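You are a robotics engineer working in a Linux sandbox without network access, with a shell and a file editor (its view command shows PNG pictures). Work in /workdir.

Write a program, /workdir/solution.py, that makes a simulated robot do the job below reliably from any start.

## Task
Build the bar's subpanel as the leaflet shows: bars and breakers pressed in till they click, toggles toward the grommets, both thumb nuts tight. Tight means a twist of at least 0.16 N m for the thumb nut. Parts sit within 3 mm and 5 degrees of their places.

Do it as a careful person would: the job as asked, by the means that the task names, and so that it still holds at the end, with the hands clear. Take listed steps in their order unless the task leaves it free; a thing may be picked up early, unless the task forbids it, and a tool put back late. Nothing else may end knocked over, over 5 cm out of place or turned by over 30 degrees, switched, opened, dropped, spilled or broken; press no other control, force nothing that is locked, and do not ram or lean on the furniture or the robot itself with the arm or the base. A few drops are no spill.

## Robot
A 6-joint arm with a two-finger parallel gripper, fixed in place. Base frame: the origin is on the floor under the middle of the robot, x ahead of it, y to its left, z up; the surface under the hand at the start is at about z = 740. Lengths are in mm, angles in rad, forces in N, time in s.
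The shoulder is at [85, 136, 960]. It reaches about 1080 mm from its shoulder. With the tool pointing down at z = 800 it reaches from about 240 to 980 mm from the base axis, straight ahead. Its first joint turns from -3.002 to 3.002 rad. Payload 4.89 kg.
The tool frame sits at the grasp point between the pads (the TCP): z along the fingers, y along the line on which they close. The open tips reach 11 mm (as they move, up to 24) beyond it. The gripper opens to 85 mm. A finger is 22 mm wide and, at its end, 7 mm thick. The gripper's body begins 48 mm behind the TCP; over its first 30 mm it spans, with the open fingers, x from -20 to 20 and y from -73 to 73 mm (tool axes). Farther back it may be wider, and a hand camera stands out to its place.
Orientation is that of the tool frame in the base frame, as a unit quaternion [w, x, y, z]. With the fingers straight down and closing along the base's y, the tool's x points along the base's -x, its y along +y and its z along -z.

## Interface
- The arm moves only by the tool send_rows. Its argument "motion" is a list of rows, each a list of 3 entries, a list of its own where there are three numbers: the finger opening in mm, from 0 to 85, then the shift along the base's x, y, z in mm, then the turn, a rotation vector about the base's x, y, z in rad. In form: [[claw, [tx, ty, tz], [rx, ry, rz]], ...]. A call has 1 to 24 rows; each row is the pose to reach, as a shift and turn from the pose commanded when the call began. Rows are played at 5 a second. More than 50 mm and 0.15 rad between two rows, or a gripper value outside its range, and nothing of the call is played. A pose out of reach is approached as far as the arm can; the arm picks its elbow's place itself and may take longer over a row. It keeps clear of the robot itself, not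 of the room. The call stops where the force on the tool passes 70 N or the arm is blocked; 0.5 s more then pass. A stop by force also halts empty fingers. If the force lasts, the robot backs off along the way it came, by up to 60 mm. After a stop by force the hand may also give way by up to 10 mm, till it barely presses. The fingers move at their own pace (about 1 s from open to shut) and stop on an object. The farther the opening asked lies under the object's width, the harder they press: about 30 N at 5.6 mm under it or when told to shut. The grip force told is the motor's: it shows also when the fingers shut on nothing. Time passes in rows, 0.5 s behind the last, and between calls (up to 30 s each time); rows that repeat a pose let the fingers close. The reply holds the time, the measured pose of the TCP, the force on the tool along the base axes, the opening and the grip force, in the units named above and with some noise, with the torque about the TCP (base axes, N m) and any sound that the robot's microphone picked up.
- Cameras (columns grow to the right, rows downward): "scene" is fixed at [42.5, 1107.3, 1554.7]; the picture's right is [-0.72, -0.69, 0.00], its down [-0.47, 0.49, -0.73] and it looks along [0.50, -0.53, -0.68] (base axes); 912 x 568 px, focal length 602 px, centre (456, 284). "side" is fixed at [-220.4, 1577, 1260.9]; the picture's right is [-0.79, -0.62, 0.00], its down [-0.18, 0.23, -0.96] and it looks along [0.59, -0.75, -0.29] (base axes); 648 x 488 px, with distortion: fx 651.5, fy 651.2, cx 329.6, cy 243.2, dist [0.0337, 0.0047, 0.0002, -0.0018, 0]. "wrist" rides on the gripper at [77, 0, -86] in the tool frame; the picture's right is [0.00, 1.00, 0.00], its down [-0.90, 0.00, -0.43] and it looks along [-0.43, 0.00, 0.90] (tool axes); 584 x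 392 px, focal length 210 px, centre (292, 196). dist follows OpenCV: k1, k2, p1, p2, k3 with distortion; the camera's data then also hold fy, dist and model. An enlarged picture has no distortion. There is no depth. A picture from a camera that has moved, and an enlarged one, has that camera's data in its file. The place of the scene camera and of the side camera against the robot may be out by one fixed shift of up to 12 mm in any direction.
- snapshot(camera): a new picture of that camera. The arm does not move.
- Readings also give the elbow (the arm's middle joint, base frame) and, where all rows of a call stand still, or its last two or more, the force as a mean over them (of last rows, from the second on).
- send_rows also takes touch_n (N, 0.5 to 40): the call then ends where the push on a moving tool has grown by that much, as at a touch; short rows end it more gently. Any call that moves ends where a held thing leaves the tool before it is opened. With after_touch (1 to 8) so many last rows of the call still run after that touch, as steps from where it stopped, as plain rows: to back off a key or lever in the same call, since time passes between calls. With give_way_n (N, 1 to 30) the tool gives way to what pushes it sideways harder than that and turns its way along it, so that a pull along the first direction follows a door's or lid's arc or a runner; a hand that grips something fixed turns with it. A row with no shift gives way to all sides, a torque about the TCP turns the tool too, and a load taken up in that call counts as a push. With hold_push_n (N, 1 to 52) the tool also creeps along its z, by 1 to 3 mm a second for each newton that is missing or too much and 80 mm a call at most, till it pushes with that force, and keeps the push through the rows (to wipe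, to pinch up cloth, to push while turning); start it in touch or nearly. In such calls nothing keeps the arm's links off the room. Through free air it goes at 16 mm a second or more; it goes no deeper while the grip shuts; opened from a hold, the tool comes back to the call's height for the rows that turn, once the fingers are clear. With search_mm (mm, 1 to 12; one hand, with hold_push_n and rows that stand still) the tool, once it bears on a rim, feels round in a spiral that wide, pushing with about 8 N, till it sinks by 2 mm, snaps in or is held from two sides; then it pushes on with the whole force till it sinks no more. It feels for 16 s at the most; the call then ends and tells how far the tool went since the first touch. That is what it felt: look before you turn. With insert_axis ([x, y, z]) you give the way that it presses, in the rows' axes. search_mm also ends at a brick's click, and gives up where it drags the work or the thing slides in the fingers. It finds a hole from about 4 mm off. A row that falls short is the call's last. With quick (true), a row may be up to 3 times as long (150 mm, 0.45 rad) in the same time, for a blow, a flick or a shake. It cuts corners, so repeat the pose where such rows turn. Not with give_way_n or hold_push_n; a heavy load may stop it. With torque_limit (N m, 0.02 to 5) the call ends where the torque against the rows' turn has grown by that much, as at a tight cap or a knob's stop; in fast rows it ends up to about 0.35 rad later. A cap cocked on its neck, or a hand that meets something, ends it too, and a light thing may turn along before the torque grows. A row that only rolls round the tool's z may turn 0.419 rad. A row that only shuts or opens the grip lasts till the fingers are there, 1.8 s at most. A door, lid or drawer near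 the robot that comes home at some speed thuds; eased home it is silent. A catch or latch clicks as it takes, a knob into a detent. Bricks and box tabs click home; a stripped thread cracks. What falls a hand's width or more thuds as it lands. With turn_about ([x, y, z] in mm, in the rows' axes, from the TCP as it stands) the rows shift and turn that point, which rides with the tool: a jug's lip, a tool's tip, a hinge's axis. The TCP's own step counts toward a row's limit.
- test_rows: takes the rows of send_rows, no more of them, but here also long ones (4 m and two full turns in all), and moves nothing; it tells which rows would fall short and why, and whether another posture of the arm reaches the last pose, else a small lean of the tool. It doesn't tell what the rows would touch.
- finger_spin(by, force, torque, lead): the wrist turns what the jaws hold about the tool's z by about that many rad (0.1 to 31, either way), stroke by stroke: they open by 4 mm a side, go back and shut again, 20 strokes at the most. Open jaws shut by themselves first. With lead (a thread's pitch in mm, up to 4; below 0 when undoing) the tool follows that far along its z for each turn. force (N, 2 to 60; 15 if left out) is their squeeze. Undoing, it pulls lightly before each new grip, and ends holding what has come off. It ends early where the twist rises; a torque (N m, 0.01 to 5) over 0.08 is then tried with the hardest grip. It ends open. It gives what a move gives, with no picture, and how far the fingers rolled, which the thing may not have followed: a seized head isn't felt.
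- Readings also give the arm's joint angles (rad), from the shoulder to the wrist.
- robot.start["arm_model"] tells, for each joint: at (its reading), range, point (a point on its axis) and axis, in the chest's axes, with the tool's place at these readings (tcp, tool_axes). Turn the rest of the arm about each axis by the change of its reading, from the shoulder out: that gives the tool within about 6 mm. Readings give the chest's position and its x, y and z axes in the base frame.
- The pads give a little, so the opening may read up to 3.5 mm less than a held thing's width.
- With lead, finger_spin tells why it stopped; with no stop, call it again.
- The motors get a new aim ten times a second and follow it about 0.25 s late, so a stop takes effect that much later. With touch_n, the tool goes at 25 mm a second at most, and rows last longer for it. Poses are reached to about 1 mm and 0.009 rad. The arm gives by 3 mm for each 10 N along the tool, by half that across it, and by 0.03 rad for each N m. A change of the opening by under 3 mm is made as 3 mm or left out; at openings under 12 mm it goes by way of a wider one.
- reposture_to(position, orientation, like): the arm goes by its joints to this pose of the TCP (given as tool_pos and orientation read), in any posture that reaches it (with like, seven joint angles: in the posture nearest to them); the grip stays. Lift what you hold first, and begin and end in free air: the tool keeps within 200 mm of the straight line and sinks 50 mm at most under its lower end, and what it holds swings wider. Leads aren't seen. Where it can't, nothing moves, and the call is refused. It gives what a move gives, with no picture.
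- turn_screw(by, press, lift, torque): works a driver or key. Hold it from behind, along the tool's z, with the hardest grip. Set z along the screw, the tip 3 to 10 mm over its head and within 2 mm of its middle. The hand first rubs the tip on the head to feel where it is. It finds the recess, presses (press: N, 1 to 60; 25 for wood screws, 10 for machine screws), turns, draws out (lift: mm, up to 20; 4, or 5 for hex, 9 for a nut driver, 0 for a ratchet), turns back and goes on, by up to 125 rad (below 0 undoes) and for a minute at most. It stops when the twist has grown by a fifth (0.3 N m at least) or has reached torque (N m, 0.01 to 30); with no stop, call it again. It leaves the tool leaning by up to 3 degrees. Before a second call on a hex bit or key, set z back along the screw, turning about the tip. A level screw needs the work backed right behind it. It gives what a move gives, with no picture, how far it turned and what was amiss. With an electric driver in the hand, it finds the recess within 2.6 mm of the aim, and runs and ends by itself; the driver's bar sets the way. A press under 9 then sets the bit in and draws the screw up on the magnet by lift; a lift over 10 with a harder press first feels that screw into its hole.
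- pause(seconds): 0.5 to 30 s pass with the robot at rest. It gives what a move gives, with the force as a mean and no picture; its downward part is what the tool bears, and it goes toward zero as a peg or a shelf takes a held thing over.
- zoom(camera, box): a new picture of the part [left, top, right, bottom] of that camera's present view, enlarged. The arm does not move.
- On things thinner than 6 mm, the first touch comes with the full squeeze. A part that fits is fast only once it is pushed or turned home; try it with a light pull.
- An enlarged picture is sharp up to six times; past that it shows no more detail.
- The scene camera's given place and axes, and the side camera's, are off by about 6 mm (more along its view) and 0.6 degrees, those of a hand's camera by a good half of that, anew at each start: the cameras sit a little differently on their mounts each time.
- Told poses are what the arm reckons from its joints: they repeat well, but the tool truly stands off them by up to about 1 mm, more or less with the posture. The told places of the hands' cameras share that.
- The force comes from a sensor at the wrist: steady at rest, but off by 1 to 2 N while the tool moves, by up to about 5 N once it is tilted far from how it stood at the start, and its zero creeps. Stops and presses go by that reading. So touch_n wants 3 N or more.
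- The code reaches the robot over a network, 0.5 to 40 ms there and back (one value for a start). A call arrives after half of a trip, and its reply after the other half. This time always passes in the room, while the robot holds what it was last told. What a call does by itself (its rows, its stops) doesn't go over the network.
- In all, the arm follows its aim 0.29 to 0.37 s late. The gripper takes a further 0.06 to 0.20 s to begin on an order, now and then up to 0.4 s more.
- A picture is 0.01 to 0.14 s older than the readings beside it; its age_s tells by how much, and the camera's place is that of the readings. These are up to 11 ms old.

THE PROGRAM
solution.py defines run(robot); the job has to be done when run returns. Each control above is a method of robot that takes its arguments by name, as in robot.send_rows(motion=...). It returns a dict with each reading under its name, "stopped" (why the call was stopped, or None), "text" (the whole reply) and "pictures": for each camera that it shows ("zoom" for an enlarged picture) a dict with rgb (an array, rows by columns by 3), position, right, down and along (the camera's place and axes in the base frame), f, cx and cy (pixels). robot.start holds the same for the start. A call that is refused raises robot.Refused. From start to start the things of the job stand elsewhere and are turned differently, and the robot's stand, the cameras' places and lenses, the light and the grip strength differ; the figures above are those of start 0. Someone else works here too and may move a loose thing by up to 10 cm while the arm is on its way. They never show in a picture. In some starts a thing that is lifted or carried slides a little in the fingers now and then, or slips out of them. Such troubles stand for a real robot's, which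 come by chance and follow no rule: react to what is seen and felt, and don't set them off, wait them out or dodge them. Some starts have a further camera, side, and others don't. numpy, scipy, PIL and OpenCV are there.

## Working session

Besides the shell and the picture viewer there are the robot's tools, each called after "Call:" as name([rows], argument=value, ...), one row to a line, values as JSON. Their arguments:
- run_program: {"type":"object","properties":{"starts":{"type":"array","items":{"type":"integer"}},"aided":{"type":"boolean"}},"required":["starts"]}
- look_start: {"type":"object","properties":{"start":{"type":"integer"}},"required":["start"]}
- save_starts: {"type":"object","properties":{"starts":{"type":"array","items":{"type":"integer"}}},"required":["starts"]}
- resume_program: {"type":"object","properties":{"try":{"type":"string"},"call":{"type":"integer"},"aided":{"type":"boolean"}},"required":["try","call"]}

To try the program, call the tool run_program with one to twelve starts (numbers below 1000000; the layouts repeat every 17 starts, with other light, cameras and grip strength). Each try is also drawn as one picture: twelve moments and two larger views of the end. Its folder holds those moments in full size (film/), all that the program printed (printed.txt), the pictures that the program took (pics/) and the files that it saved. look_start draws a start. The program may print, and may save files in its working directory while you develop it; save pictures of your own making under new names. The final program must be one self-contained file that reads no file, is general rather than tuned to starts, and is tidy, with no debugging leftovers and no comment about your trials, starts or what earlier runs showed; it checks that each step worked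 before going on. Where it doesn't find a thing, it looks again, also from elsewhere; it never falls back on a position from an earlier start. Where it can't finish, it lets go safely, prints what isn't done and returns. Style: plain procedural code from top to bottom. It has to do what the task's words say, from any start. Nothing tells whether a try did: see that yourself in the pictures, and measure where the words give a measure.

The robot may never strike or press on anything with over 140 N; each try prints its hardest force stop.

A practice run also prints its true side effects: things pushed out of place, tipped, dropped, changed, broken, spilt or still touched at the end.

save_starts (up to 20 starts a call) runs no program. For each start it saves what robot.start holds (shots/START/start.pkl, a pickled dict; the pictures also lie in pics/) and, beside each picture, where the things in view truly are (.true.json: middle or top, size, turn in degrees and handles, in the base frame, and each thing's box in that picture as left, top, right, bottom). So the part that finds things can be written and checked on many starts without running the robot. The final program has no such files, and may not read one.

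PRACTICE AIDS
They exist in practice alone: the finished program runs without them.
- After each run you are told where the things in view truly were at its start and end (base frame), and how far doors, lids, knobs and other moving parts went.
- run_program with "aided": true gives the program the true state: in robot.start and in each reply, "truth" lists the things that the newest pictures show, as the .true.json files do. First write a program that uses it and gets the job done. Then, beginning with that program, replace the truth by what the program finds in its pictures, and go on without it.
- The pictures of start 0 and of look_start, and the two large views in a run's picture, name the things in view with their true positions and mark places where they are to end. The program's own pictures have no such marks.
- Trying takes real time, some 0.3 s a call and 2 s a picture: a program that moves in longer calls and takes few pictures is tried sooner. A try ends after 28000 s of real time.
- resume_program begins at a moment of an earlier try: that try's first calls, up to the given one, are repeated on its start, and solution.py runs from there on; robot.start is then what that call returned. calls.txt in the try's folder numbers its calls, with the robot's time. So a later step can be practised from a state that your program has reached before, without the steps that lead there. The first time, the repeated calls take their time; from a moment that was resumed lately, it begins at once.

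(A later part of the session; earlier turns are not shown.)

View /workdir/w/a.png

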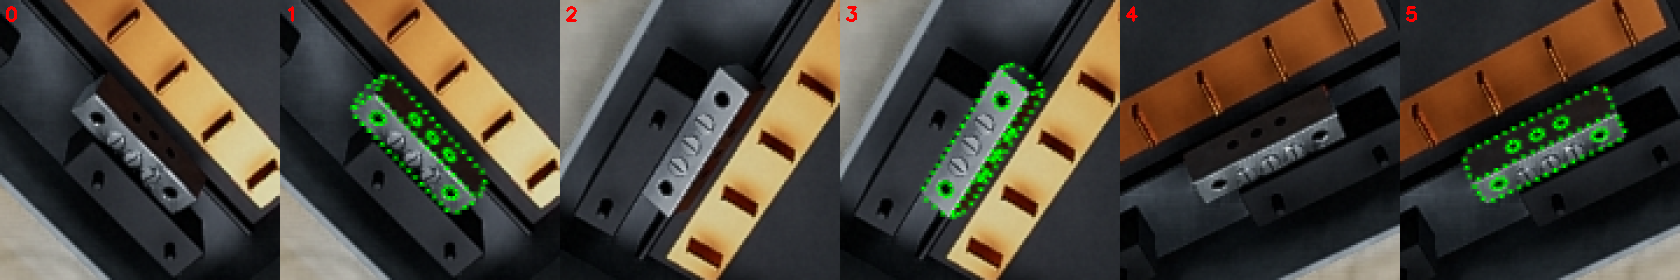

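```bash
cd /workdir && ls && wc -l src/*.py && ls w
```

```text
build.sh
pics
runs
shots
solution.py
src
start0
w
    20 src/0_head.py
    46 src/a_geom.py
   140 src/b_shapes.py
   120 src/c_edges.py
   110 src/d_boxes.py
   243 src/e_search.py
   162 src/f_arm.py
   128 src/g_travel.py
    84 src/h_survey.py
   138 src/i_parts.py
   115 src/j_overview.py
   282 src/k_plan.py
   147 src/l_hands.py
   222 src/m_fit.py
   101 src/n_again.py
    96 src/o_job.py
  2154 total
F0.pkl
F1.pkl
F10.pkl
F11.pkl
F12.pkl
F13.pkl
F14.pkl
F15.pkl
F16.pkl
F2.pkl
F3.pkl
F4.pkl
F5.pkl
F6.pkl
F7.pkl
F8.pkl
F9.pkl
a.png
b.png
bars.pkl
bars.py
bias.py
box.pkl
box2.pkl
boxes.pkl
c.png
collect.py
dbg.py
dev.py
e1.py
e2.py
e3.py
ed.py
exp.py
geo.py
geo2.py
geo3.py
geo4.py
geo5.py
geo6.py
gro.pkl
head.py
o1
o1.txt
o2
o2.txt
r11.pkl
s_start3.pkl
sc0.png
sc1.png
sc2.png
src_015
sum.sh
t1.py
t10.py
t11.py
t11b.py
t12.py
t13.py
t14.py
t15.py
t16.py
t17.py
t18.py
t2.py
t3.py
t4.py
t5.py
t6.py
t7.py
t8.py
t9.py
tri.py
undef.py
util.py
```

```bash
cd /workdir && cat src/0_head.py src/a_geom.py src/b_shapes.py
```

```text
"""Builds the bar's subpanel: bars, breakers, grommets, cover and thumb nuts, in the leaflet's order.

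Every thing is a small model of blocks and rods that is fitted to the hand camera's pictures.
Parts that lie on their side are first stood up on a free spot of the bench. Each part is then
taken from above, measured in the hand, put in its place and checked there.
Lengths are in mm, forces in N; a pose is a 4 x 4 matrix in the robot's base frame.
"""
from types import SimpleNamespace

import cv2
import numpy as np
from scipy import ndimage
from scipy.spatial.transform import Rotation

S = SimpleNamespace()
UP = np.array([0.0, 0.0, 1.0])


class Trouble(Exception):
    """A step did not work out as planned."""
# ---------------------------------------------------------------- frames


def rot(axis, degrees):
    return Rotation.from_euler(axis, degrees, degrees=True).as_matrix()


def frame(R=None, p=(0, 0, 0)):
    T = np.eye(4)
    if R is not None:
        T[:3, :3] = R
    T[:3, 3] = p
    return T


def inv(T):
    return frame(T[:3, :3].T, -T[:3, :3].T @ T[:3, 3])


def apply(T, points):
    return np.asarray(points, float) @ T[:3, :3].T + T[:3, 3]


def shifted(T, by):
    return frame(T[:3, :3], T[:3, 3] + by)


def nudged(T, step):
    """T moved in its own axes by a shift and a rotation vector."""
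    return T @ frame(Rotation.from_rotvec(step[3:]).as_matrix(), step[:3])


def turn_of(R):
    return Rotation.from_matrix(R[:3, :3]).as_rotvec()


def angle_between(A, B):
    return np.degrees(np.linalg.norm(turn_of(A[:3, :3].T @ B[:3, :3])))


def unit(v):
    return v / (np.linalg.norm(v, axis=-1, keepdims=True) + 1e-12)


def heading(v):
    return np.degrees(np.arctan2(v[1], v[0]))
# ---------------------------------------------------------------- the things of the job

NOTHING, BLACK, GREY, RED, BLUE, YELLOW, WHITE, ORANGE, BRASS, METAL, COPPER, DIM = range(12)
BRIGHTNESS = np.array([0.85, 0.2, 0.6, 0.5, 0.45, 0.75, 0.95, 0.5, 0.8, 0.9, 0.75, 0.35])


def block(x, y, z, paint):
    """A row of centre, half sizes, round axis (-1 for none) and paint. A single number spans -n to n."""
    spans = np.array([(-s, s) if np.isscalar(s) else s for s in (x, y, z)], float)
    return [*spans.mean(1), *np.abs(spans[:, 1] - spans[:, 0]) / 2, -1, paint]


def rod(centre, radius, half_length, axis, paint):
    return [*centre, *np.where(np.arange(3) == axis, half_length, radius), axis, paint]


def enclosure_solids():
    """x runs to the right and y to the back, seen from the wall with the grommet notches."""
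    solids = [block(115, (77.1, 80), (0, 55), GREY), block(113, 78, (0, 3), DIM),
              block(37.7, (-80, -77.1), (0, 55), GREY), block(115, (-80, -77.1), (0, 29), GREY),
              block(91.5, 38, (0, 10.7), BLACK), block(88.2, (9.8, 30.2), (0, 11.6), COPPER)]
    for s in (-1, 1):
        solids += [block((s * 112.1, s * 115), 80, (0, 55), GREY),
                   block((s * 62.4, s * 115), (-80, -77.1), (0, 55), GREY),
                   block((s * 95.2, s * 113), 8.9, (0, 54.8), GREY),
                   block((s * 115, s * 137), 10, (0, 3), GREY),
                   block((s * 20.2, s * 79.9), (52.6, 67.6), (0, 33.1), BLACK),
                   block(91.5, (s * 38, s * 40.5), (0, 18), BLACK),
                   rod((s * 102, 0, 60), 3, 9.6, 2, METAL)]
        solids += [rod((s * 50 + k * 19, 60.1, 32), 2, 10.4, 2, BLACK) for k in (-1, 1)]
    return solids + [block((k * 25.4 - 1, k * 25.4 + 1), (13.1, 26.9), (0, 22.9), COPPER) for k in range(-3, 4)]


def breaker_solids(half, toggle, cap):
    """The toggle is toward -y, the slot for the stab under +y."""
    return [block(half, 35.85, (0, 42.3), BLACK), block(half - 0.1, 21.7, (41, 58.2), cap),
            block(toggle, (-16.7, -9.3), (57, 68.2), BLACK),
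            rod((0, -28, 7.6), 2.2, half + 0.1, 0, METAL), rod((0, 28, 33.7), 2.2, half + 0.1, 0, METAL)]


def bar_solids():
    return ([block(26.8, 6.6, (0, 14.2), METAL)]
            + [rod((k * 9, 0, 6.5), 2.1, 6.65, 1, BLACK) for k in (-1, 0, 1)]
            + [rod((k * 9, 0, 13), 3.4, 3.6, 2, METAL) for k in (-1, 0, 1)]
            + [block((k * 9 - 0.5, k * 9 + 0.5), 3, (15, 16.65), BLACK) for k in (-1, 0, 1)]
            + [rod((k * 19, 0, 7.1), 2.5, 7.15, 2, BLACK) for k in (-1, 1)])


def grommet_solids():
    return [block(15.6, (2.3, 7.9), (0, 29), ORANGE), block(15.6, (-7.9, -2.3), (0, 29), ORANGE),
            block(11.2, 2.4, (3.4, 29), ORANGE), rod((0, 0, 15.3), 8, 7.95, 1, BLACK)]


def nut_solids():
    return [rod((0, 0, 11), 8.9, 11, 2, BRASS), rod((0, 0, 27.5), 12, 5.5, 2, BRASS),
            rod((0, 0, 16.5), 3.2, 16.55, 2, BLACK)]


def cover_solids():
    solids = []
    for s in (-1, 1):
        solids += [block(21.2, (s * 50.6, s * 57.4), (2, 20.5), BLACK), block(114.8, (s * 23.2, s * 79.9), (0, 3), GREY),
                   block((s * 89.7, s * 114.8), 23.2, (0, 3), GREY), rod((s * 102, 0, 1.5), 3.8, 1.55, 2, BLACK)]
    return solids


def resting(solids, R):
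    """The pose in which the solids, turned by R, rest on the level z = 0 with their middle over the origin."""
    solids = np.array(solids, float)
    down = np.abs(R[2]) * solids[:, 3:6]
    drop = down.sum(1)
    for m in np.flatnonzero(solids[:, 6] >= 0):
        along = down[m, int(solids[m, 6])]
        drop[m] = along + np.sqrt(max(0, (down[m] ** 2).sum() - along ** 2))
    middle = R @ ((solids[:, :3] - solids[:, 3:6]).min(0) + (solids[:, :3] + solids[:, 3:6]).max(0)) / 2
    return frame(R, [-middle[0], -middle[1], -(solids[:, :3] @ R[2] - drop).min()])


def grip(axis, x, y, z, floor=None, fits=False, liking=0):
    """Two opposite faces of a block, across the axis. The pads stay above floor; fits marks a grip for the assembly."""
    shape = np.array(block(x, y, z, NOTHING))
    return dict(axis=axis, centre=shape[:3], half=shape[3:6], width=2 * shape[3 + axis], floor=floor, fits=fits, liking=liking)


def kind_of(solids, mark, usual, unusual=(), grips=(), alike=1, **assembly):
    """A kind of thing: its solids, the ways in which it can rest, its grips and the number of turns that look alike.

    The mark gives it away: a paint (NOTHING for dark dots), the paint around it, its height and its width.
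    For the assembly: at hover above its place it is above all its neighbours, at entry it is still free, and
    below seat it has found its way in. It is pushed in the grip with push; the finger tips may press on its spot.
    """
    solids = np.array(solids, float)
    low, high = (solids[:, :3] - solids[:, 3:6]).min(0), (solids[:, :3] + solids[:, 3:6]).max(0)
    return dict(solids=solids, mark=mark, middle=(low + high) / 2, radius=np.linalg.norm(high - low) / 2,
                usual=[resting(solids, R) for R in usual], unusual=[resting(solids, R) for R in unusual],
                grips=grips, alike=alike, looks={}, grasps={}, **assembly)


def breaker_kind(half, toggle, cap):
    return kind_of(breaker_solids(half, toggle, cap), (BLACK, WHITE, 45, 35) if cap == WHITE else (cap, BLACK, 25, 18),
                   [rot("y", 90), rot("y", -90), np.eye(3)], [rot("x", 90), rot("x", -90)],
                   [grip(1, half, 21.7, (42.3, 58.2), 43.3, True), grip(1, half, 35.85, (0, 42.3), liking=0.2),
                    grip(2, half, (-2, 20), (0, 58.2)), grip(0, half, 30, (10, 55))],
                   hover=78, entry=16, seat=4, push=34, spot=(0, 8, 58.2), clicks=True)


KINDS = {
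    "enclosure": kind_of(enclosure_solids(), None, [np.eye(3)]),
    "red breaker": breaker_kind(12, 5.5, RED),
    "blue breaker": breaker_kind(12, 5.5, BLUE),
    "yellow breaker": breaker_kind(12, 5.5, YELLOW),
    "grommet": kind_of(grommet_solids(), (ORANGE, ORANGE, 20, 14), [np.eye(3), rot("x", 90)], [rot("y", 90), rot("x", 180)],
                       [grip(1, 12, 7.9, (9, 29), 9, True), grip(0, 15.6, 7.9, (0, 29)), grip(2, 12, 7.9, (0, 29)),
                        grip(1, 15.6, 7.9, (0, 29))],
                       alike=2, hover=45, entry=34, seat=3, push=8, spot=(0, 0, 29), clicks=False),
    "cover": kind_of(cover_solids(), (YELLOW, GREY, 15, 14), [np.eye(3)], [],
                     [grip(axis, 21.2, (s * 50.6, s * 57.4), (3, 20.5), 4.5, True, axis) for axis in (1, 0) for s in (-1, 1)],
                     alike=2, hover=40, entry=28, seat=3, push=2, spot=None, clicks=False),
    "main breaker": breaker_kind(24.8, 19, WHITE),
    "thumb nut": kind_of(nut_solids(), (BRASS, BRASS, 15, 16), [rot("x", 82.2), np.eye(3)], [rot("x", 180)],
                         [grip(0, 12, 1, (22, 33), 23.5, True), grip(0, 12, 1, (22, 33)),
                          grip(0, 8.9, 1, (2, 20), liking=-0.3), grip(2, 8, 8, (0, 33), liking=-0.3)],
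                         alike=12, hover=35, entry=17, seat=9.3, push=2, spot=None, clicks=False),
    "bar": kind_of(bar_solids(), (NOTHING, METAL, 13, 24), [rot("x", 90), np.eye(3)], [rot("x", 180), rot("y", 90)],
                   [grip(0, 26.8, 6.6, (0, 14.2), 2, True), grip(0, 26.8, 6.6, (0, 14.2)), grip(1, 12, 6.6, (0, 14.2)),
                    grip(2, 12, 6.6, (0, 16.6))],
                   alike=2, hover=42, entry=14, seat=5, push=10, spot=(0, 0, 16.6), clicks=True),
}
KINDS["cover"]["usual"].insert(0, shifted(KINDS["cover"]["usual"][0], 12 * UP))  # on its wooden rest

# The leaflet's steps: each part with its place in the enclosure. The silver bar goes left, the brass one right.
STEPS = [
    ("bar", (-50, 60.1, 33.1)), ("bar", (50, 60.1, 33.1)),
    ("main breaker", (-63.5, 0, 11.6)),
    ("red breaker", (-25.4, 0, 11.6)), ("blue breaker", (0, 0, 11.6)), ("yellow breaker", (25.4, 0, 11.6)),
    ("blue breaker", (50.8, 0, 11.6)), ("red breaker", (76.2, 0, 11.6)),
    ("grommet", (-50, -78.55, 26.2)), ("grommet", (50, -78.55, 26.2)),
    ("cover", (0, 0, 55)),
    ("thumb nut", (-102, 0, 58)), ("thumb nut", (102, 0, 58)),
]
```

```bash
cd /workdir && cat src/c_edges.py src/e_search.py
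```

```text
# ---------------------------------------------------------------- fitting shapes to pictures


def cast(solids, eye, rays):
    """The first hit of each ray: its distance, the solid's number (-1 for none) and the normal."""
    origin = eye - solids[:, :3]
    half, round_axis = solids[:, 3:6], solids[:, 6].astype(int)
    rays = np.where(np.abs(rays) < 1e-9, 1e-9, rays)
    mid, span = -origin / rays[:, None], half / np.abs(rays[:, None])
    near, far = mid - span, mid + span
    for m in np.flatnonzero(round_axis >= 0):
        cross = [k for k in range(3) if k != round_axis[m]]
        o, d = origin[m, cross], rays[:, cross]
        a, b = (d * d).sum(1), d @ o
        disc = b * b - a * (o @ o - half[m, cross[0]] ** 2)
        root = np.sqrt(np.maximum(disc, 0))
        near[:, m, cross] = np.where(disc > 0, (-b - root) / a, 1e9)[:, None]
        far[:, m, cross] = ((-b + root) / a)[:, None]
    enter = near.max(2)
    enter[(enter > far.min(2)) | (enter < 0)] = 1e9
    which = enter.argmin(1)
    rows = np.arange(len(rays))
    depth, face = enter[rows, which], near[rows, which].argmax(1)
    normal = np.zeros_like(rays)
    normal[rows, face] = -np.sign(rays[rows, face])
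    curved = (round_axis[which] >= 0) & (face != round_axis[which]) & (depth < 1e9)
    radial = origin[which[curved]] + rays[curved] * depth[curved, None]
    radial[np.arange(len(radial)), round_axis[which[curved]]] = 0
    normal[curved] = unit(radial)
    return depth, np.where(depth < 1e9, which, -1), normal


def outline(solids, eye, step):
    """Points along the solids' edges and round sides, with their directions and solids."""
    points, tangents, owners = [], [], []
    axes = np.eye(3)
    for m, solid in enumerate(solids):
        centre, half, round_axis = solid[:3], solid[3:6], int(solid[6])
        local = eye - centre
        for k in range(3) if round_axis < 0 else [round_axis]:
            i, j = (k + 1) % 3, (k + 2) % 3
            if round_axis < 0:
                offsets = [a * half[i] * axes[i] + b * half[j] * axes[j] for a in (-1, 1) for b in (-1, 1)
                           if a * local[i] > half[i] or b * local[j] > half[j]]
            else:
                toward = np.arctan2(local[j], local[i])
                spread = np.arccos(min(1, half[i] / (np.hypot(local[i], local[j]) + 1e-9)))
                offsets = [half[i] * (np.cos(a) * axes[i] + np.sin(a) * axes[j])
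                           for a in (toward - spread, toward + spread)]
                a = np.linspace(0, 2 * np.pi, max(8, int(6.3 * half[i] / step)), endpoint=False)[:, None] + 0.2
                for end in (-1, 1) if half[k] > 0.3 else (np.sign(local[k]),):
                    points.append(centre + end * half[k] * axes[k] + half[i] * (np.cos(a) * axes[i] + np.sin(a) * axes[j]))
                    tangents.append(np.cos(a) * axes[j] - np.sin(a) * axes[i])
                    owners += [m] * len(a)
            if half[k] < 2.1:
                continue
            count = max(1, int(2 * (half[k] - 1) / step))
            run = ((np.arange(count) + 0.5) / count * 2 - 1)[:, None] * (half[k] - 1) * axes[k]
            for offset in offsets:
                points.append(centre + offset + run)
                tangents.append(np.tile(axes[k], (count, 1)))
                owners += [m] * count
    return np.vstack(points), np.vstack(tangents), np.array(owners)


def seen_edges(solids, eye, up, step):
    """The edge points that show from eye, with the step in brightness expected across each."""
    points, tangents, owners = outline(solids, eye, step)
    reach = np.linalg.norm(points - eye, axis=1)
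    across = unit(np.cross(points - eye, tangents))
    sides = [cast(solids, eye, unit(points + s * 0.35 * across - eye)) for s in (-1, 1)]
    (d0, m0, n0), (d1, m1, n1) = sides
    paint = [np.where(m < 0, NOTHING, solids[m, 7]).astype(int) for m in (m0, m1)]
    differs = (paint[0] != paint[1]) | ((n0 * n1).sum(1) < 0.7) | (np.abs(d0 - d1) > 4)
    keep = differs & (np.minimum(d0, d1) > reach - np.where(solids[owners, 6] < 0, 2.5, 4)) & ((m0 == owners) | (m1 == owners))
    shade = [BRIGHTNESS[p] * np.where(p == NOTHING, 1, 0.6 + 0.4 * (n @ up)) for p, n in zip(paint, (n0, n1))]
    return points[keep], tangents[keep], owners[keep], (shade[1] - shade[0])[keep], (np.maximum(d0, d1) > 1e8)[keep]


def project(view, points):
    local = apply(inv(view["pose"]), points)
    return local[..., :2] / np.maximum(local[..., 2:], 1e-3) * view["f"] + view["centre"]


def sample(image, pixels):
    flat = pixels.reshape(-1, pixels.shape[-2], 2).astype(np.float32)
    values = cv2.remap(image, flat, None, cv2.INTER_LINEAR, borderMode=cv2.BORDER_REPLICATE)
    return values.reshape(pixels.shape[:-1] + image.shape[2:])


def in_picture(view, pixels, margin=3):
    height, width = view["tone"].shape[:2]
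    return ((pixels > margin) & (pixels < [width - 1 - margin, height - 1 - margin])).all(-1)


def match_edges(view, points, tangents, contrast, window):
    """Looks across each edge point, window mm to either side, for the picture's edge.

    Gives the edge's pixel, its normal, its strength and the pixels per mm there.
    """
    pixels = project(view, points)
    along = unit(project(view, points + 0.5 * tangents) - pixels)
    normal = np.stack([-along[:, 1], along[:, 0]], 1)
    scale = view["f"] / np.maximum(apply(inv(view["pose"]), points)[:, 2], 1)
    count = int(np.clip(2 * window * np.median(scale), 4, 90))
    steps = np.arange(-count - 2, count + 3) * 0.5
    line = pixels[:, None] + steps[:, None] * normal[:, None]
    profile = sum(sample(view["tone"], line + s * along[:, None]) for s in (-1.5, 0, 1.5)) / 3
    slope = profile[:, 2:] - profile[:, :-2]
    grey = slope.mean(2)
    strength = np.sqrt(grey ** 2 + 2 * ((slope - grey[..., None]) ** 2).mean(2))
    against = (np.abs(contrast) > 0.15)[:, None] & (grey * contrast[:, None] < 0)
    strength = strength * np.where(against, 0.3, 1)
    inner = strength[:, 1:-1]
    peaks = np.where((inner >= strength[:, :-2]) & (inner >= strength[:, 2:]), inner, 0)
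    best = (np.sqrt(peaks) * np.exp(-0.6 * (steps[2:-2] / steps[-3]) ** 2)).argmax(1)
    rows = np.arange(len(points))
    a, b, c = (strength[rows, best + k] for k in range(3))
    offset = steps[2:-2][best] + 0.25 * np.clip((a - c) / np.minimum(a - 2 * b + c, -1e-6), -1, 1)
    return pixels + offset[:, None] * normal, normal, peaks[rows, best] * in_picture(view, pixels), scale
# ---------------------------------------------------------------- exact poses from edges


def edge_terms(view, kind, T, window, blockers):
    """The kind's visible edge points at pose T, each with the edge that the picture has next to it."""
    eye = apply(inv(T), view["pose"][:3, 3])
    points, tangents, _, contrast, _ = seen_edges(kind["solids"], eye, T[2, :3], np.clip(kind["radius"] / 22, 1.2, 5))
    world = apply(T, points)
    keep = in_picture(view, project(view, world))
    keep[keep] = ~hidden(view, world[keep], blockers)
    if keep.sum() < 6:
        return None
    found = match_edges(view, world[keep], tangents[keep] @ T[:3, :3].T, contrast[keep], window)
    return (points[keep], *found, keep.mean())


def edge_errors(view, T, terms):
    points, pixels, normal, _, scale, _ = terms
    return ((project(view, apply(T, points)) - pixels) * normal).sum(1) / scale


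def edge_weights(terms, errors, window):
    return np.minimum(terms[3] / 0.04, 1) / (1 + (errors / (0.3 * window)) ** 2) ** 2


def fit(views, name, T, windows, freedom, blockers=NO_BOXES, axes=np.eye(3)):
    """Moves the pose T till the kind's edges lie on those in the views.

    freedom tells how far T may be out along (mm) and about (degrees) the given axes.
    Gives the pose, the share of the visible edges that were found, and the share that is visible.
    """
    kind = KINDS[name]
    pivot = frame(axes, apply(T, kind["middle"]))
    in_pivot = inv(pivot) @ T
    prior = np.diag(1 / (np.array(freedom, float) * np.repeat([1, np.pi / 180], 3) + 1e-6) ** 2)
    state, quality, visible = np.zeros(6), 0.0, 0.0
    for window in windows:
        T = nudged(pivot, state) @ in_pivot
        seen = [(v, terms) for v in views for terms in [edge_terms(v, kind, T, window, blockers)] if terms]
        if not seen:
            return T, 0.0, 0.0
        trials = [nudged(pivot, state + d) @ in_pivot for d in np.vstack([np.zeros(6), 1e-4 * np.eye(6)])]
        errors, *moved = [np.concatenate([edge_errors(v, P, terms) for v, terms in seen]) for P in trials]
        J = (np.array(moved) - errors).T / 1e-4
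        terms = [np.concatenate([t[k] for _, t in seen]) for k in range(5)]
        step = np.zeros(6)
        for _ in range(6):
            weights = edge_weights(terms, errors + J @ step, window) / max(0.7, window) ** 2
            step = -np.linalg.solve(J.T @ (J * weights[:, None]) + prior, J.T @ (weights * errors) + prior @ state)
        state = state + step
        near = np.abs(errors + J @ step) < 0.45 + 0.5 / terms[4]
        quality, visible = np.mean(near * np.minimum(terms[3] / 0.03, 1)), max(t[5] for _, t in seen)
    return nudged(pivot, state) @ in_pivot, quality, visible


# ---------------------------------------------------------------- finding things in pictures


def ramp(values, zero, one):
    return np.clip((values - zero) / (one - zero), 0, 1)


def paint_maps(view):
    """For each paint, how well each pixel suits it (0 to 255); the bright bench top serves as white."""
    if "paints" not in view:
        rgb = cv2.GaussianBlur(view["rgb"].astype(np.float32), (0, 0), 0.7)
        small = rgb[::4, ::4].reshape(-1, 3)
        pale = small[small.min(1) >= np.percentile(small.min(1), 85)]
        hue, saturation, value = cv2.split(cv2.cvtColor(rgb / np.median(pale, 0).astype(np.float32), cv2.COLOR_RGB2HSV))
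        vivid = ramp(saturation, 0.3, 0.5) * ramp(value * saturation, 0.08, 0.16)

        def tint(centre, width):
            return vivid * ramp(np.abs((hue - centre + 180) % 360 - 180), width + 8, width)

        maps = np.zeros((12,) + hue.shape, np.float32)
        maps[BLACK] = (1 - vivid) * ramp(value, 0.58, 0.38)
        maps[DIM] = (1 - vivid) * ramp(value, 0.8, 0.6)
        maps[GREY] = (1 - vivid) * ramp(value, 0.15, 0.35) * ramp(value, 1.0, 0.85)
        maps[WHITE] = (1 - vivid) * ramp(value, 0.4, 0.7)
        maps[METAL] = np.maximum((1 - vivid) * ramp(value, 0.25, 0.45), tint(47, 12))
        maps[RED], maps[ORANGE], maps[YELLOW] = tint(356, 9), tint(21, 9), tint(50, 9)
        maps[BLUE] = tint(218, 12) * ramp(saturation, 0.45, 0.6)
        maps[BRASS] = np.maximum(tint(47, 12), 0.5 * ramp(value, 1.02, 1.12))
        maps[COPPER] = np.maximum(tint(28, 20), ramp(value, 0.9, 1.05))
        view["paints"] = (255 * maps).astype(np.uint8)
    return view["paints"]


def painted(view, paint, pixels):
    return sample(paint_maps(view)[paint], pixels) * in_picture(view, pixels) / np.float32(255)


def feature_maps(view, shrink):
    """The paint maps and six maps of edges by direction, at 1 / shrink of the picture's size."""
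    if shrink not in view:
        def reduced(image):
            return cv2.resize(image, None, fx=1 / shrink, fy=1 / shrink, interpolation=cv2.INTER_AREA)

        tone = reduced(view["tone"])
        gx, gy = (cv2.Sobel(tone, cv2.CV_32F, k, 1 - k, scale=0.25) for k in (1, 0))
        edges = []
        for a in np.radians(np.arange(0, 180, 30)):
            across = np.abs(gx * np.cos(a) + gy * np.sin(a)).max(2)
            along = np.abs(gy * np.cos(a) - gx * np.sin(a)).max(2)
            edge = np.maximum(across - along, 0).astype(np.float32)
            edges.append(cv2.GaussianBlur(255 * edge / (edge + 0.05), (0, 0), 0.7).astype(np.uint8))
        view[shrink] = np.stack([reduced(m) for m in paint_maps(view)] + edges)
    return view[shrink]


def appearance(kind, eye):
    """Sample points on the kind as seen from about eye: points, tangents, paints (0 on edges),
    groups (the paint, or 12 for points around it that should not have it) and each group's share in the score."""
    offset = eye - kind["middle"]
    key = (*np.round(unit(offset) * 5).astype(int), int(round(2 * np.log2(np.linalg.norm(offset)))))
    if key not in kind["looks"]:
        solids, radius = kind["solids"], kind["radius"]
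        toward = unit(np.array(key[:3]) + [0.011, 0.007, 0.003])
        eye = kind["middle"] + toward * 2 ** (key[3] / 2)
        edges, tangents, owners, _, outer = seen_edges(solids, eye, toward, radius / 7)
        edges, tangents, owners, outer = (a[::1 + len(edges) // 130] for a in (edges, tangents, owners, outer))
        across = unit(np.cross(toward, [0.6, 0.8, 0]))
        grid = np.stack(np.meshgrid(*[np.linspace(-radius, radius, 36)] * 2), -1).reshape(-1, 2)
        rays = unit(kind["middle"] + grid @ [across, np.cross(toward, across)] - eye)
        depth, which, _ = cast(solids, eye, rays)
        paints = np.where(which < 0, NOTHING, solids[which, 7]).astype(int)
        groups = [(edges, tangents, np.zeros(len(edges), int), np.zeros(len(edges), int))]
        for paint in np.unique(paints[paints > 0]):
            chosen = np.flatnonzero(paints == paint)
            chosen = chosen[np.linspace(0, len(chosen) - 1, min(len(chosen), 24)).astype(int)]
            groups.append((eye + rays[chosen] * depth[chosen, None], rays[chosen], paints[chosen], paints[chosen]))
        shares = np.sqrt(np.bincount(paints, minlength=12))
        shares[0] = 0
        shares = 0.5 * shares / shares.sum()
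        shares[0] = 0.5
        outer &= ~np.isin(solids[owners, 7], (WHITE, METAL))
        side = unit(np.cross(edges - eye, tangents))[outer]
        inward = cast(solids, eye, unit(edges[outer] + 0.5 * side - eye))[1] >= 0
        around = edges[outer] + np.where(inward, -1, 1)[:, None] * side * (1.5 + radius / 15)
        groups.append((around, side, solids[owners[outer], 7].astype(int), np.full(len(around), 12)))
        kind["looks"][key] = [np.concatenate(column) for column in zip(*groups)] + [shares]
    return kind["looks"][key]


def likeness(view, name, poses, shifts, step, blockers=NO_BOXES):
    """How well the kind suits the picture at each pose, moved by each of the shifts (about step apart)."""
    kind = KINDS[name]
    middle = apply(poses[0], kind["middle"])
    scale = view["f"] / max(30, apply(inv(view["pose"]), middle)[2])
    shrink = float(np.clip(2 ** (np.round(2 * np.log2(scale * step * 0.6)) / 2), 1, 16))
    maps = feature_maps(view, shrink)
    height, width = maps.shape[1:]
    slide = np.rint((project(view, middle + shifts) - project(view, middle)) / shrink).astype(np.int32)
    scores = np.zeros((len(poses), len(shifts)))
    for k, T in enumerate(poses):
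        points, tangents, paints, groups, shares = appearance(kind, apply(inv(T), view["pose"][:3, 3]))
        world = apply(T, points)
        pixels = project(view, world)
        along = project(view, world + tangents @ T[:3, :3].T) - pixels
        layer = np.where(paints > 0, paints, 12 + np.rint(np.arctan2(along[:, 0], -along[:, 1]) / np.pi * 6).astype(int) % 6)
        shown = in_picture(view, pixels, 0)
        if len(blockers):
            shown &= ~hidden(view, world, blockers)
        at = np.rint((pixels[shown] + 0.5) / shrink - 0.5).astype(np.int32)
        u, v = (np.clip(at[:, None, i] + slide[:, i], 0, size - 1) for i, size in enumerate((width, height)))
        member = (groups[shown] == np.arange(13)[:, None]).astype(np.float32)
        unseen = 0.1 * np.bincount(groups, minlength=13)[:, None] + 0.01
        means = (member @ maps[layer[shown, None], v, u] / 255 + 0.15 * unseen) / (member.sum(1, keepdims=True) + unseen)
        scores[k] = np.exp(shares @ np.log(means[:12] + 0.03)) * (1 - 0.5 * means[12])
    return scores


def on_level(view, pixels, z):
    rays = np.concatenate([(pixels - view["centre"]) / view["f"], np.ones(pixels.shape[:-1] + (1,))], -1) @ view["pose"][:3, :3].T
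    return view["pose"][:3, 3] + rays * (z - view["pose"][2, 3]) / np.minimum(rays[..., 2:], -0.05)


def square(reach, step):
    line = np.arange(-round(reach / step), round(reach / step) + 1) * step
    return np.stack(np.meshgrid(line, line, [0.0]), -1).reshape(-1, 3)


def search(views, name, spot, reach, rests, step=None, blockers=NO_BOXES):
    """Tries the kind in each way of resting and at each turn within reach of a spot; gives (score, pose), best first."""
    kind = KINDS[name]
    step = step or np.clip(kind["radius"] / 13, 2, 9)
    shifts = square(reach, step)
    count = int(np.clip(np.pi * kind["radius"] / step, 18, 72))
    found = []
    for rest in rests:
        turns = np.arange(0, 360 / (kind["alike"] if abs(rest[2, 2]) > 0.99 else 1), 360 / count)
        poses = [frame(rot("z", a), spot) @ rest for a in turns]
        scores = np.mean([likeness(v, name, poses, shifts, step, blockers) for v in views], 0)
        best = scores.max(1)
        peaks = np.flatnonzero((best >= np.roll(best, 1)) & (best >= np.roll(best, -1)))
        found += [(best[k], shifted(poses[k], shifts[scores[k].argmax()])) for k in peaks[np.argsort(-best[peaks])][:2]]
    return sorted(found, key=lambda f: -f[0])


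def likely_spots(view, name, ground, blockers):
    """The places on a grid of bench points where the picture shows the paints that give the kind away."""
    kind = KINDS[name]
    inner, outer, height, width = kind["mark"]
    step = np.linalg.norm(ground[0, 1] - ground[0, 0])
    pixels = project(view, ground + height * UP)
    if inner == NOTHING:
        tone = sample(view["tone"], pixels).mean(2)
        ring = [ndimage.shift(tone, 4 / step * np.array([np.cos(a), np.sin(a)]), order=1, mode="nearest")
                for a in np.radians(np.arange(0, 360, 45))]
        core = ramp(np.min(ring, 0) - tone, 0.02, 0.15) * 8 * in_picture(view, pixels)
    else:
        core = painted(view, inner, pixels)
    around = (2.4 if outer == WHITE else 1.2) * kind["radius"]
    score = ndimage.uniform_filter(core, int(width / step) | 1)
    score *= ndimage.uniform_filter(painted(view, outer, pixels), int(around / step) | 1) ** (1 + (outer != WHITE)) + 0.01
    score = ndimage.gaussian_filter(score, 0.2 * width / step)
    peaks = (score == ndimage.maximum_filter(score, int(min(kind["radius"], 40) / step) | 1)) & (score > 0.005)
    peaks[peaks] = ~hidden(view, ground[peaks] + height * UP, blockers)
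    return list(zip(score[peaks], ground[peaks]))


def polish(views, name, T, step, blockers):
    """The best pose on a finer grid of shifts and turns around T."""
    kind = KINDS[name]
    middle, shifts = apply(T, kind["middle"]), square(3 * step, step)
    turns = np.arange(-3, 4) * np.degrees(1.3 * step / kind["radius"])
    poses = [frame(rot("z", a), middle) @ shifted(T, -middle) for a in turns]
    scores = np.mean([likeness(v, name, poses, shifts, step, blockers) for v in views], 0)
    k, m = np.unravel_index(scores.argmax(), scores.shape)
    return shifted(poses[k], shifts[m])


def refine(views, name, T, blockers=NO_BOXES, height=1.5, tilt=0.5):
    """From a rough resting pose to an exact one; gives the pose and how well it suits the views (0 to 1)."""
    step = np.clip(KINDS[name]["radius"] / 30, 1, 2.5)
    T = polish(views, name, T, step, blockers)
    tilt = max(tilt, 4 * (name == "thumb nut"))
    T, edges, visible = fit(views, name, T, [2.5 * step, 1.5 * step, 1.2], (5, 5, height, tilt, tilt, 8), blockers)
    if name == "thumb nut" and abs(T[2, 2]) < 0.97:
        level = unit(np.cross(UP, T[:3, 2]))
        T = frame(np.column_stack([level, np.cross(T[:3, 2], level), T[:3, 2]]), T[:3, 3])
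    colours = np.mean([likeness(v, name, [T], np.zeros((1, 3)), step, blockers) for v in views])
    return T, np.sqrt(edges * colours) * min(1, visible / 0.5)
```

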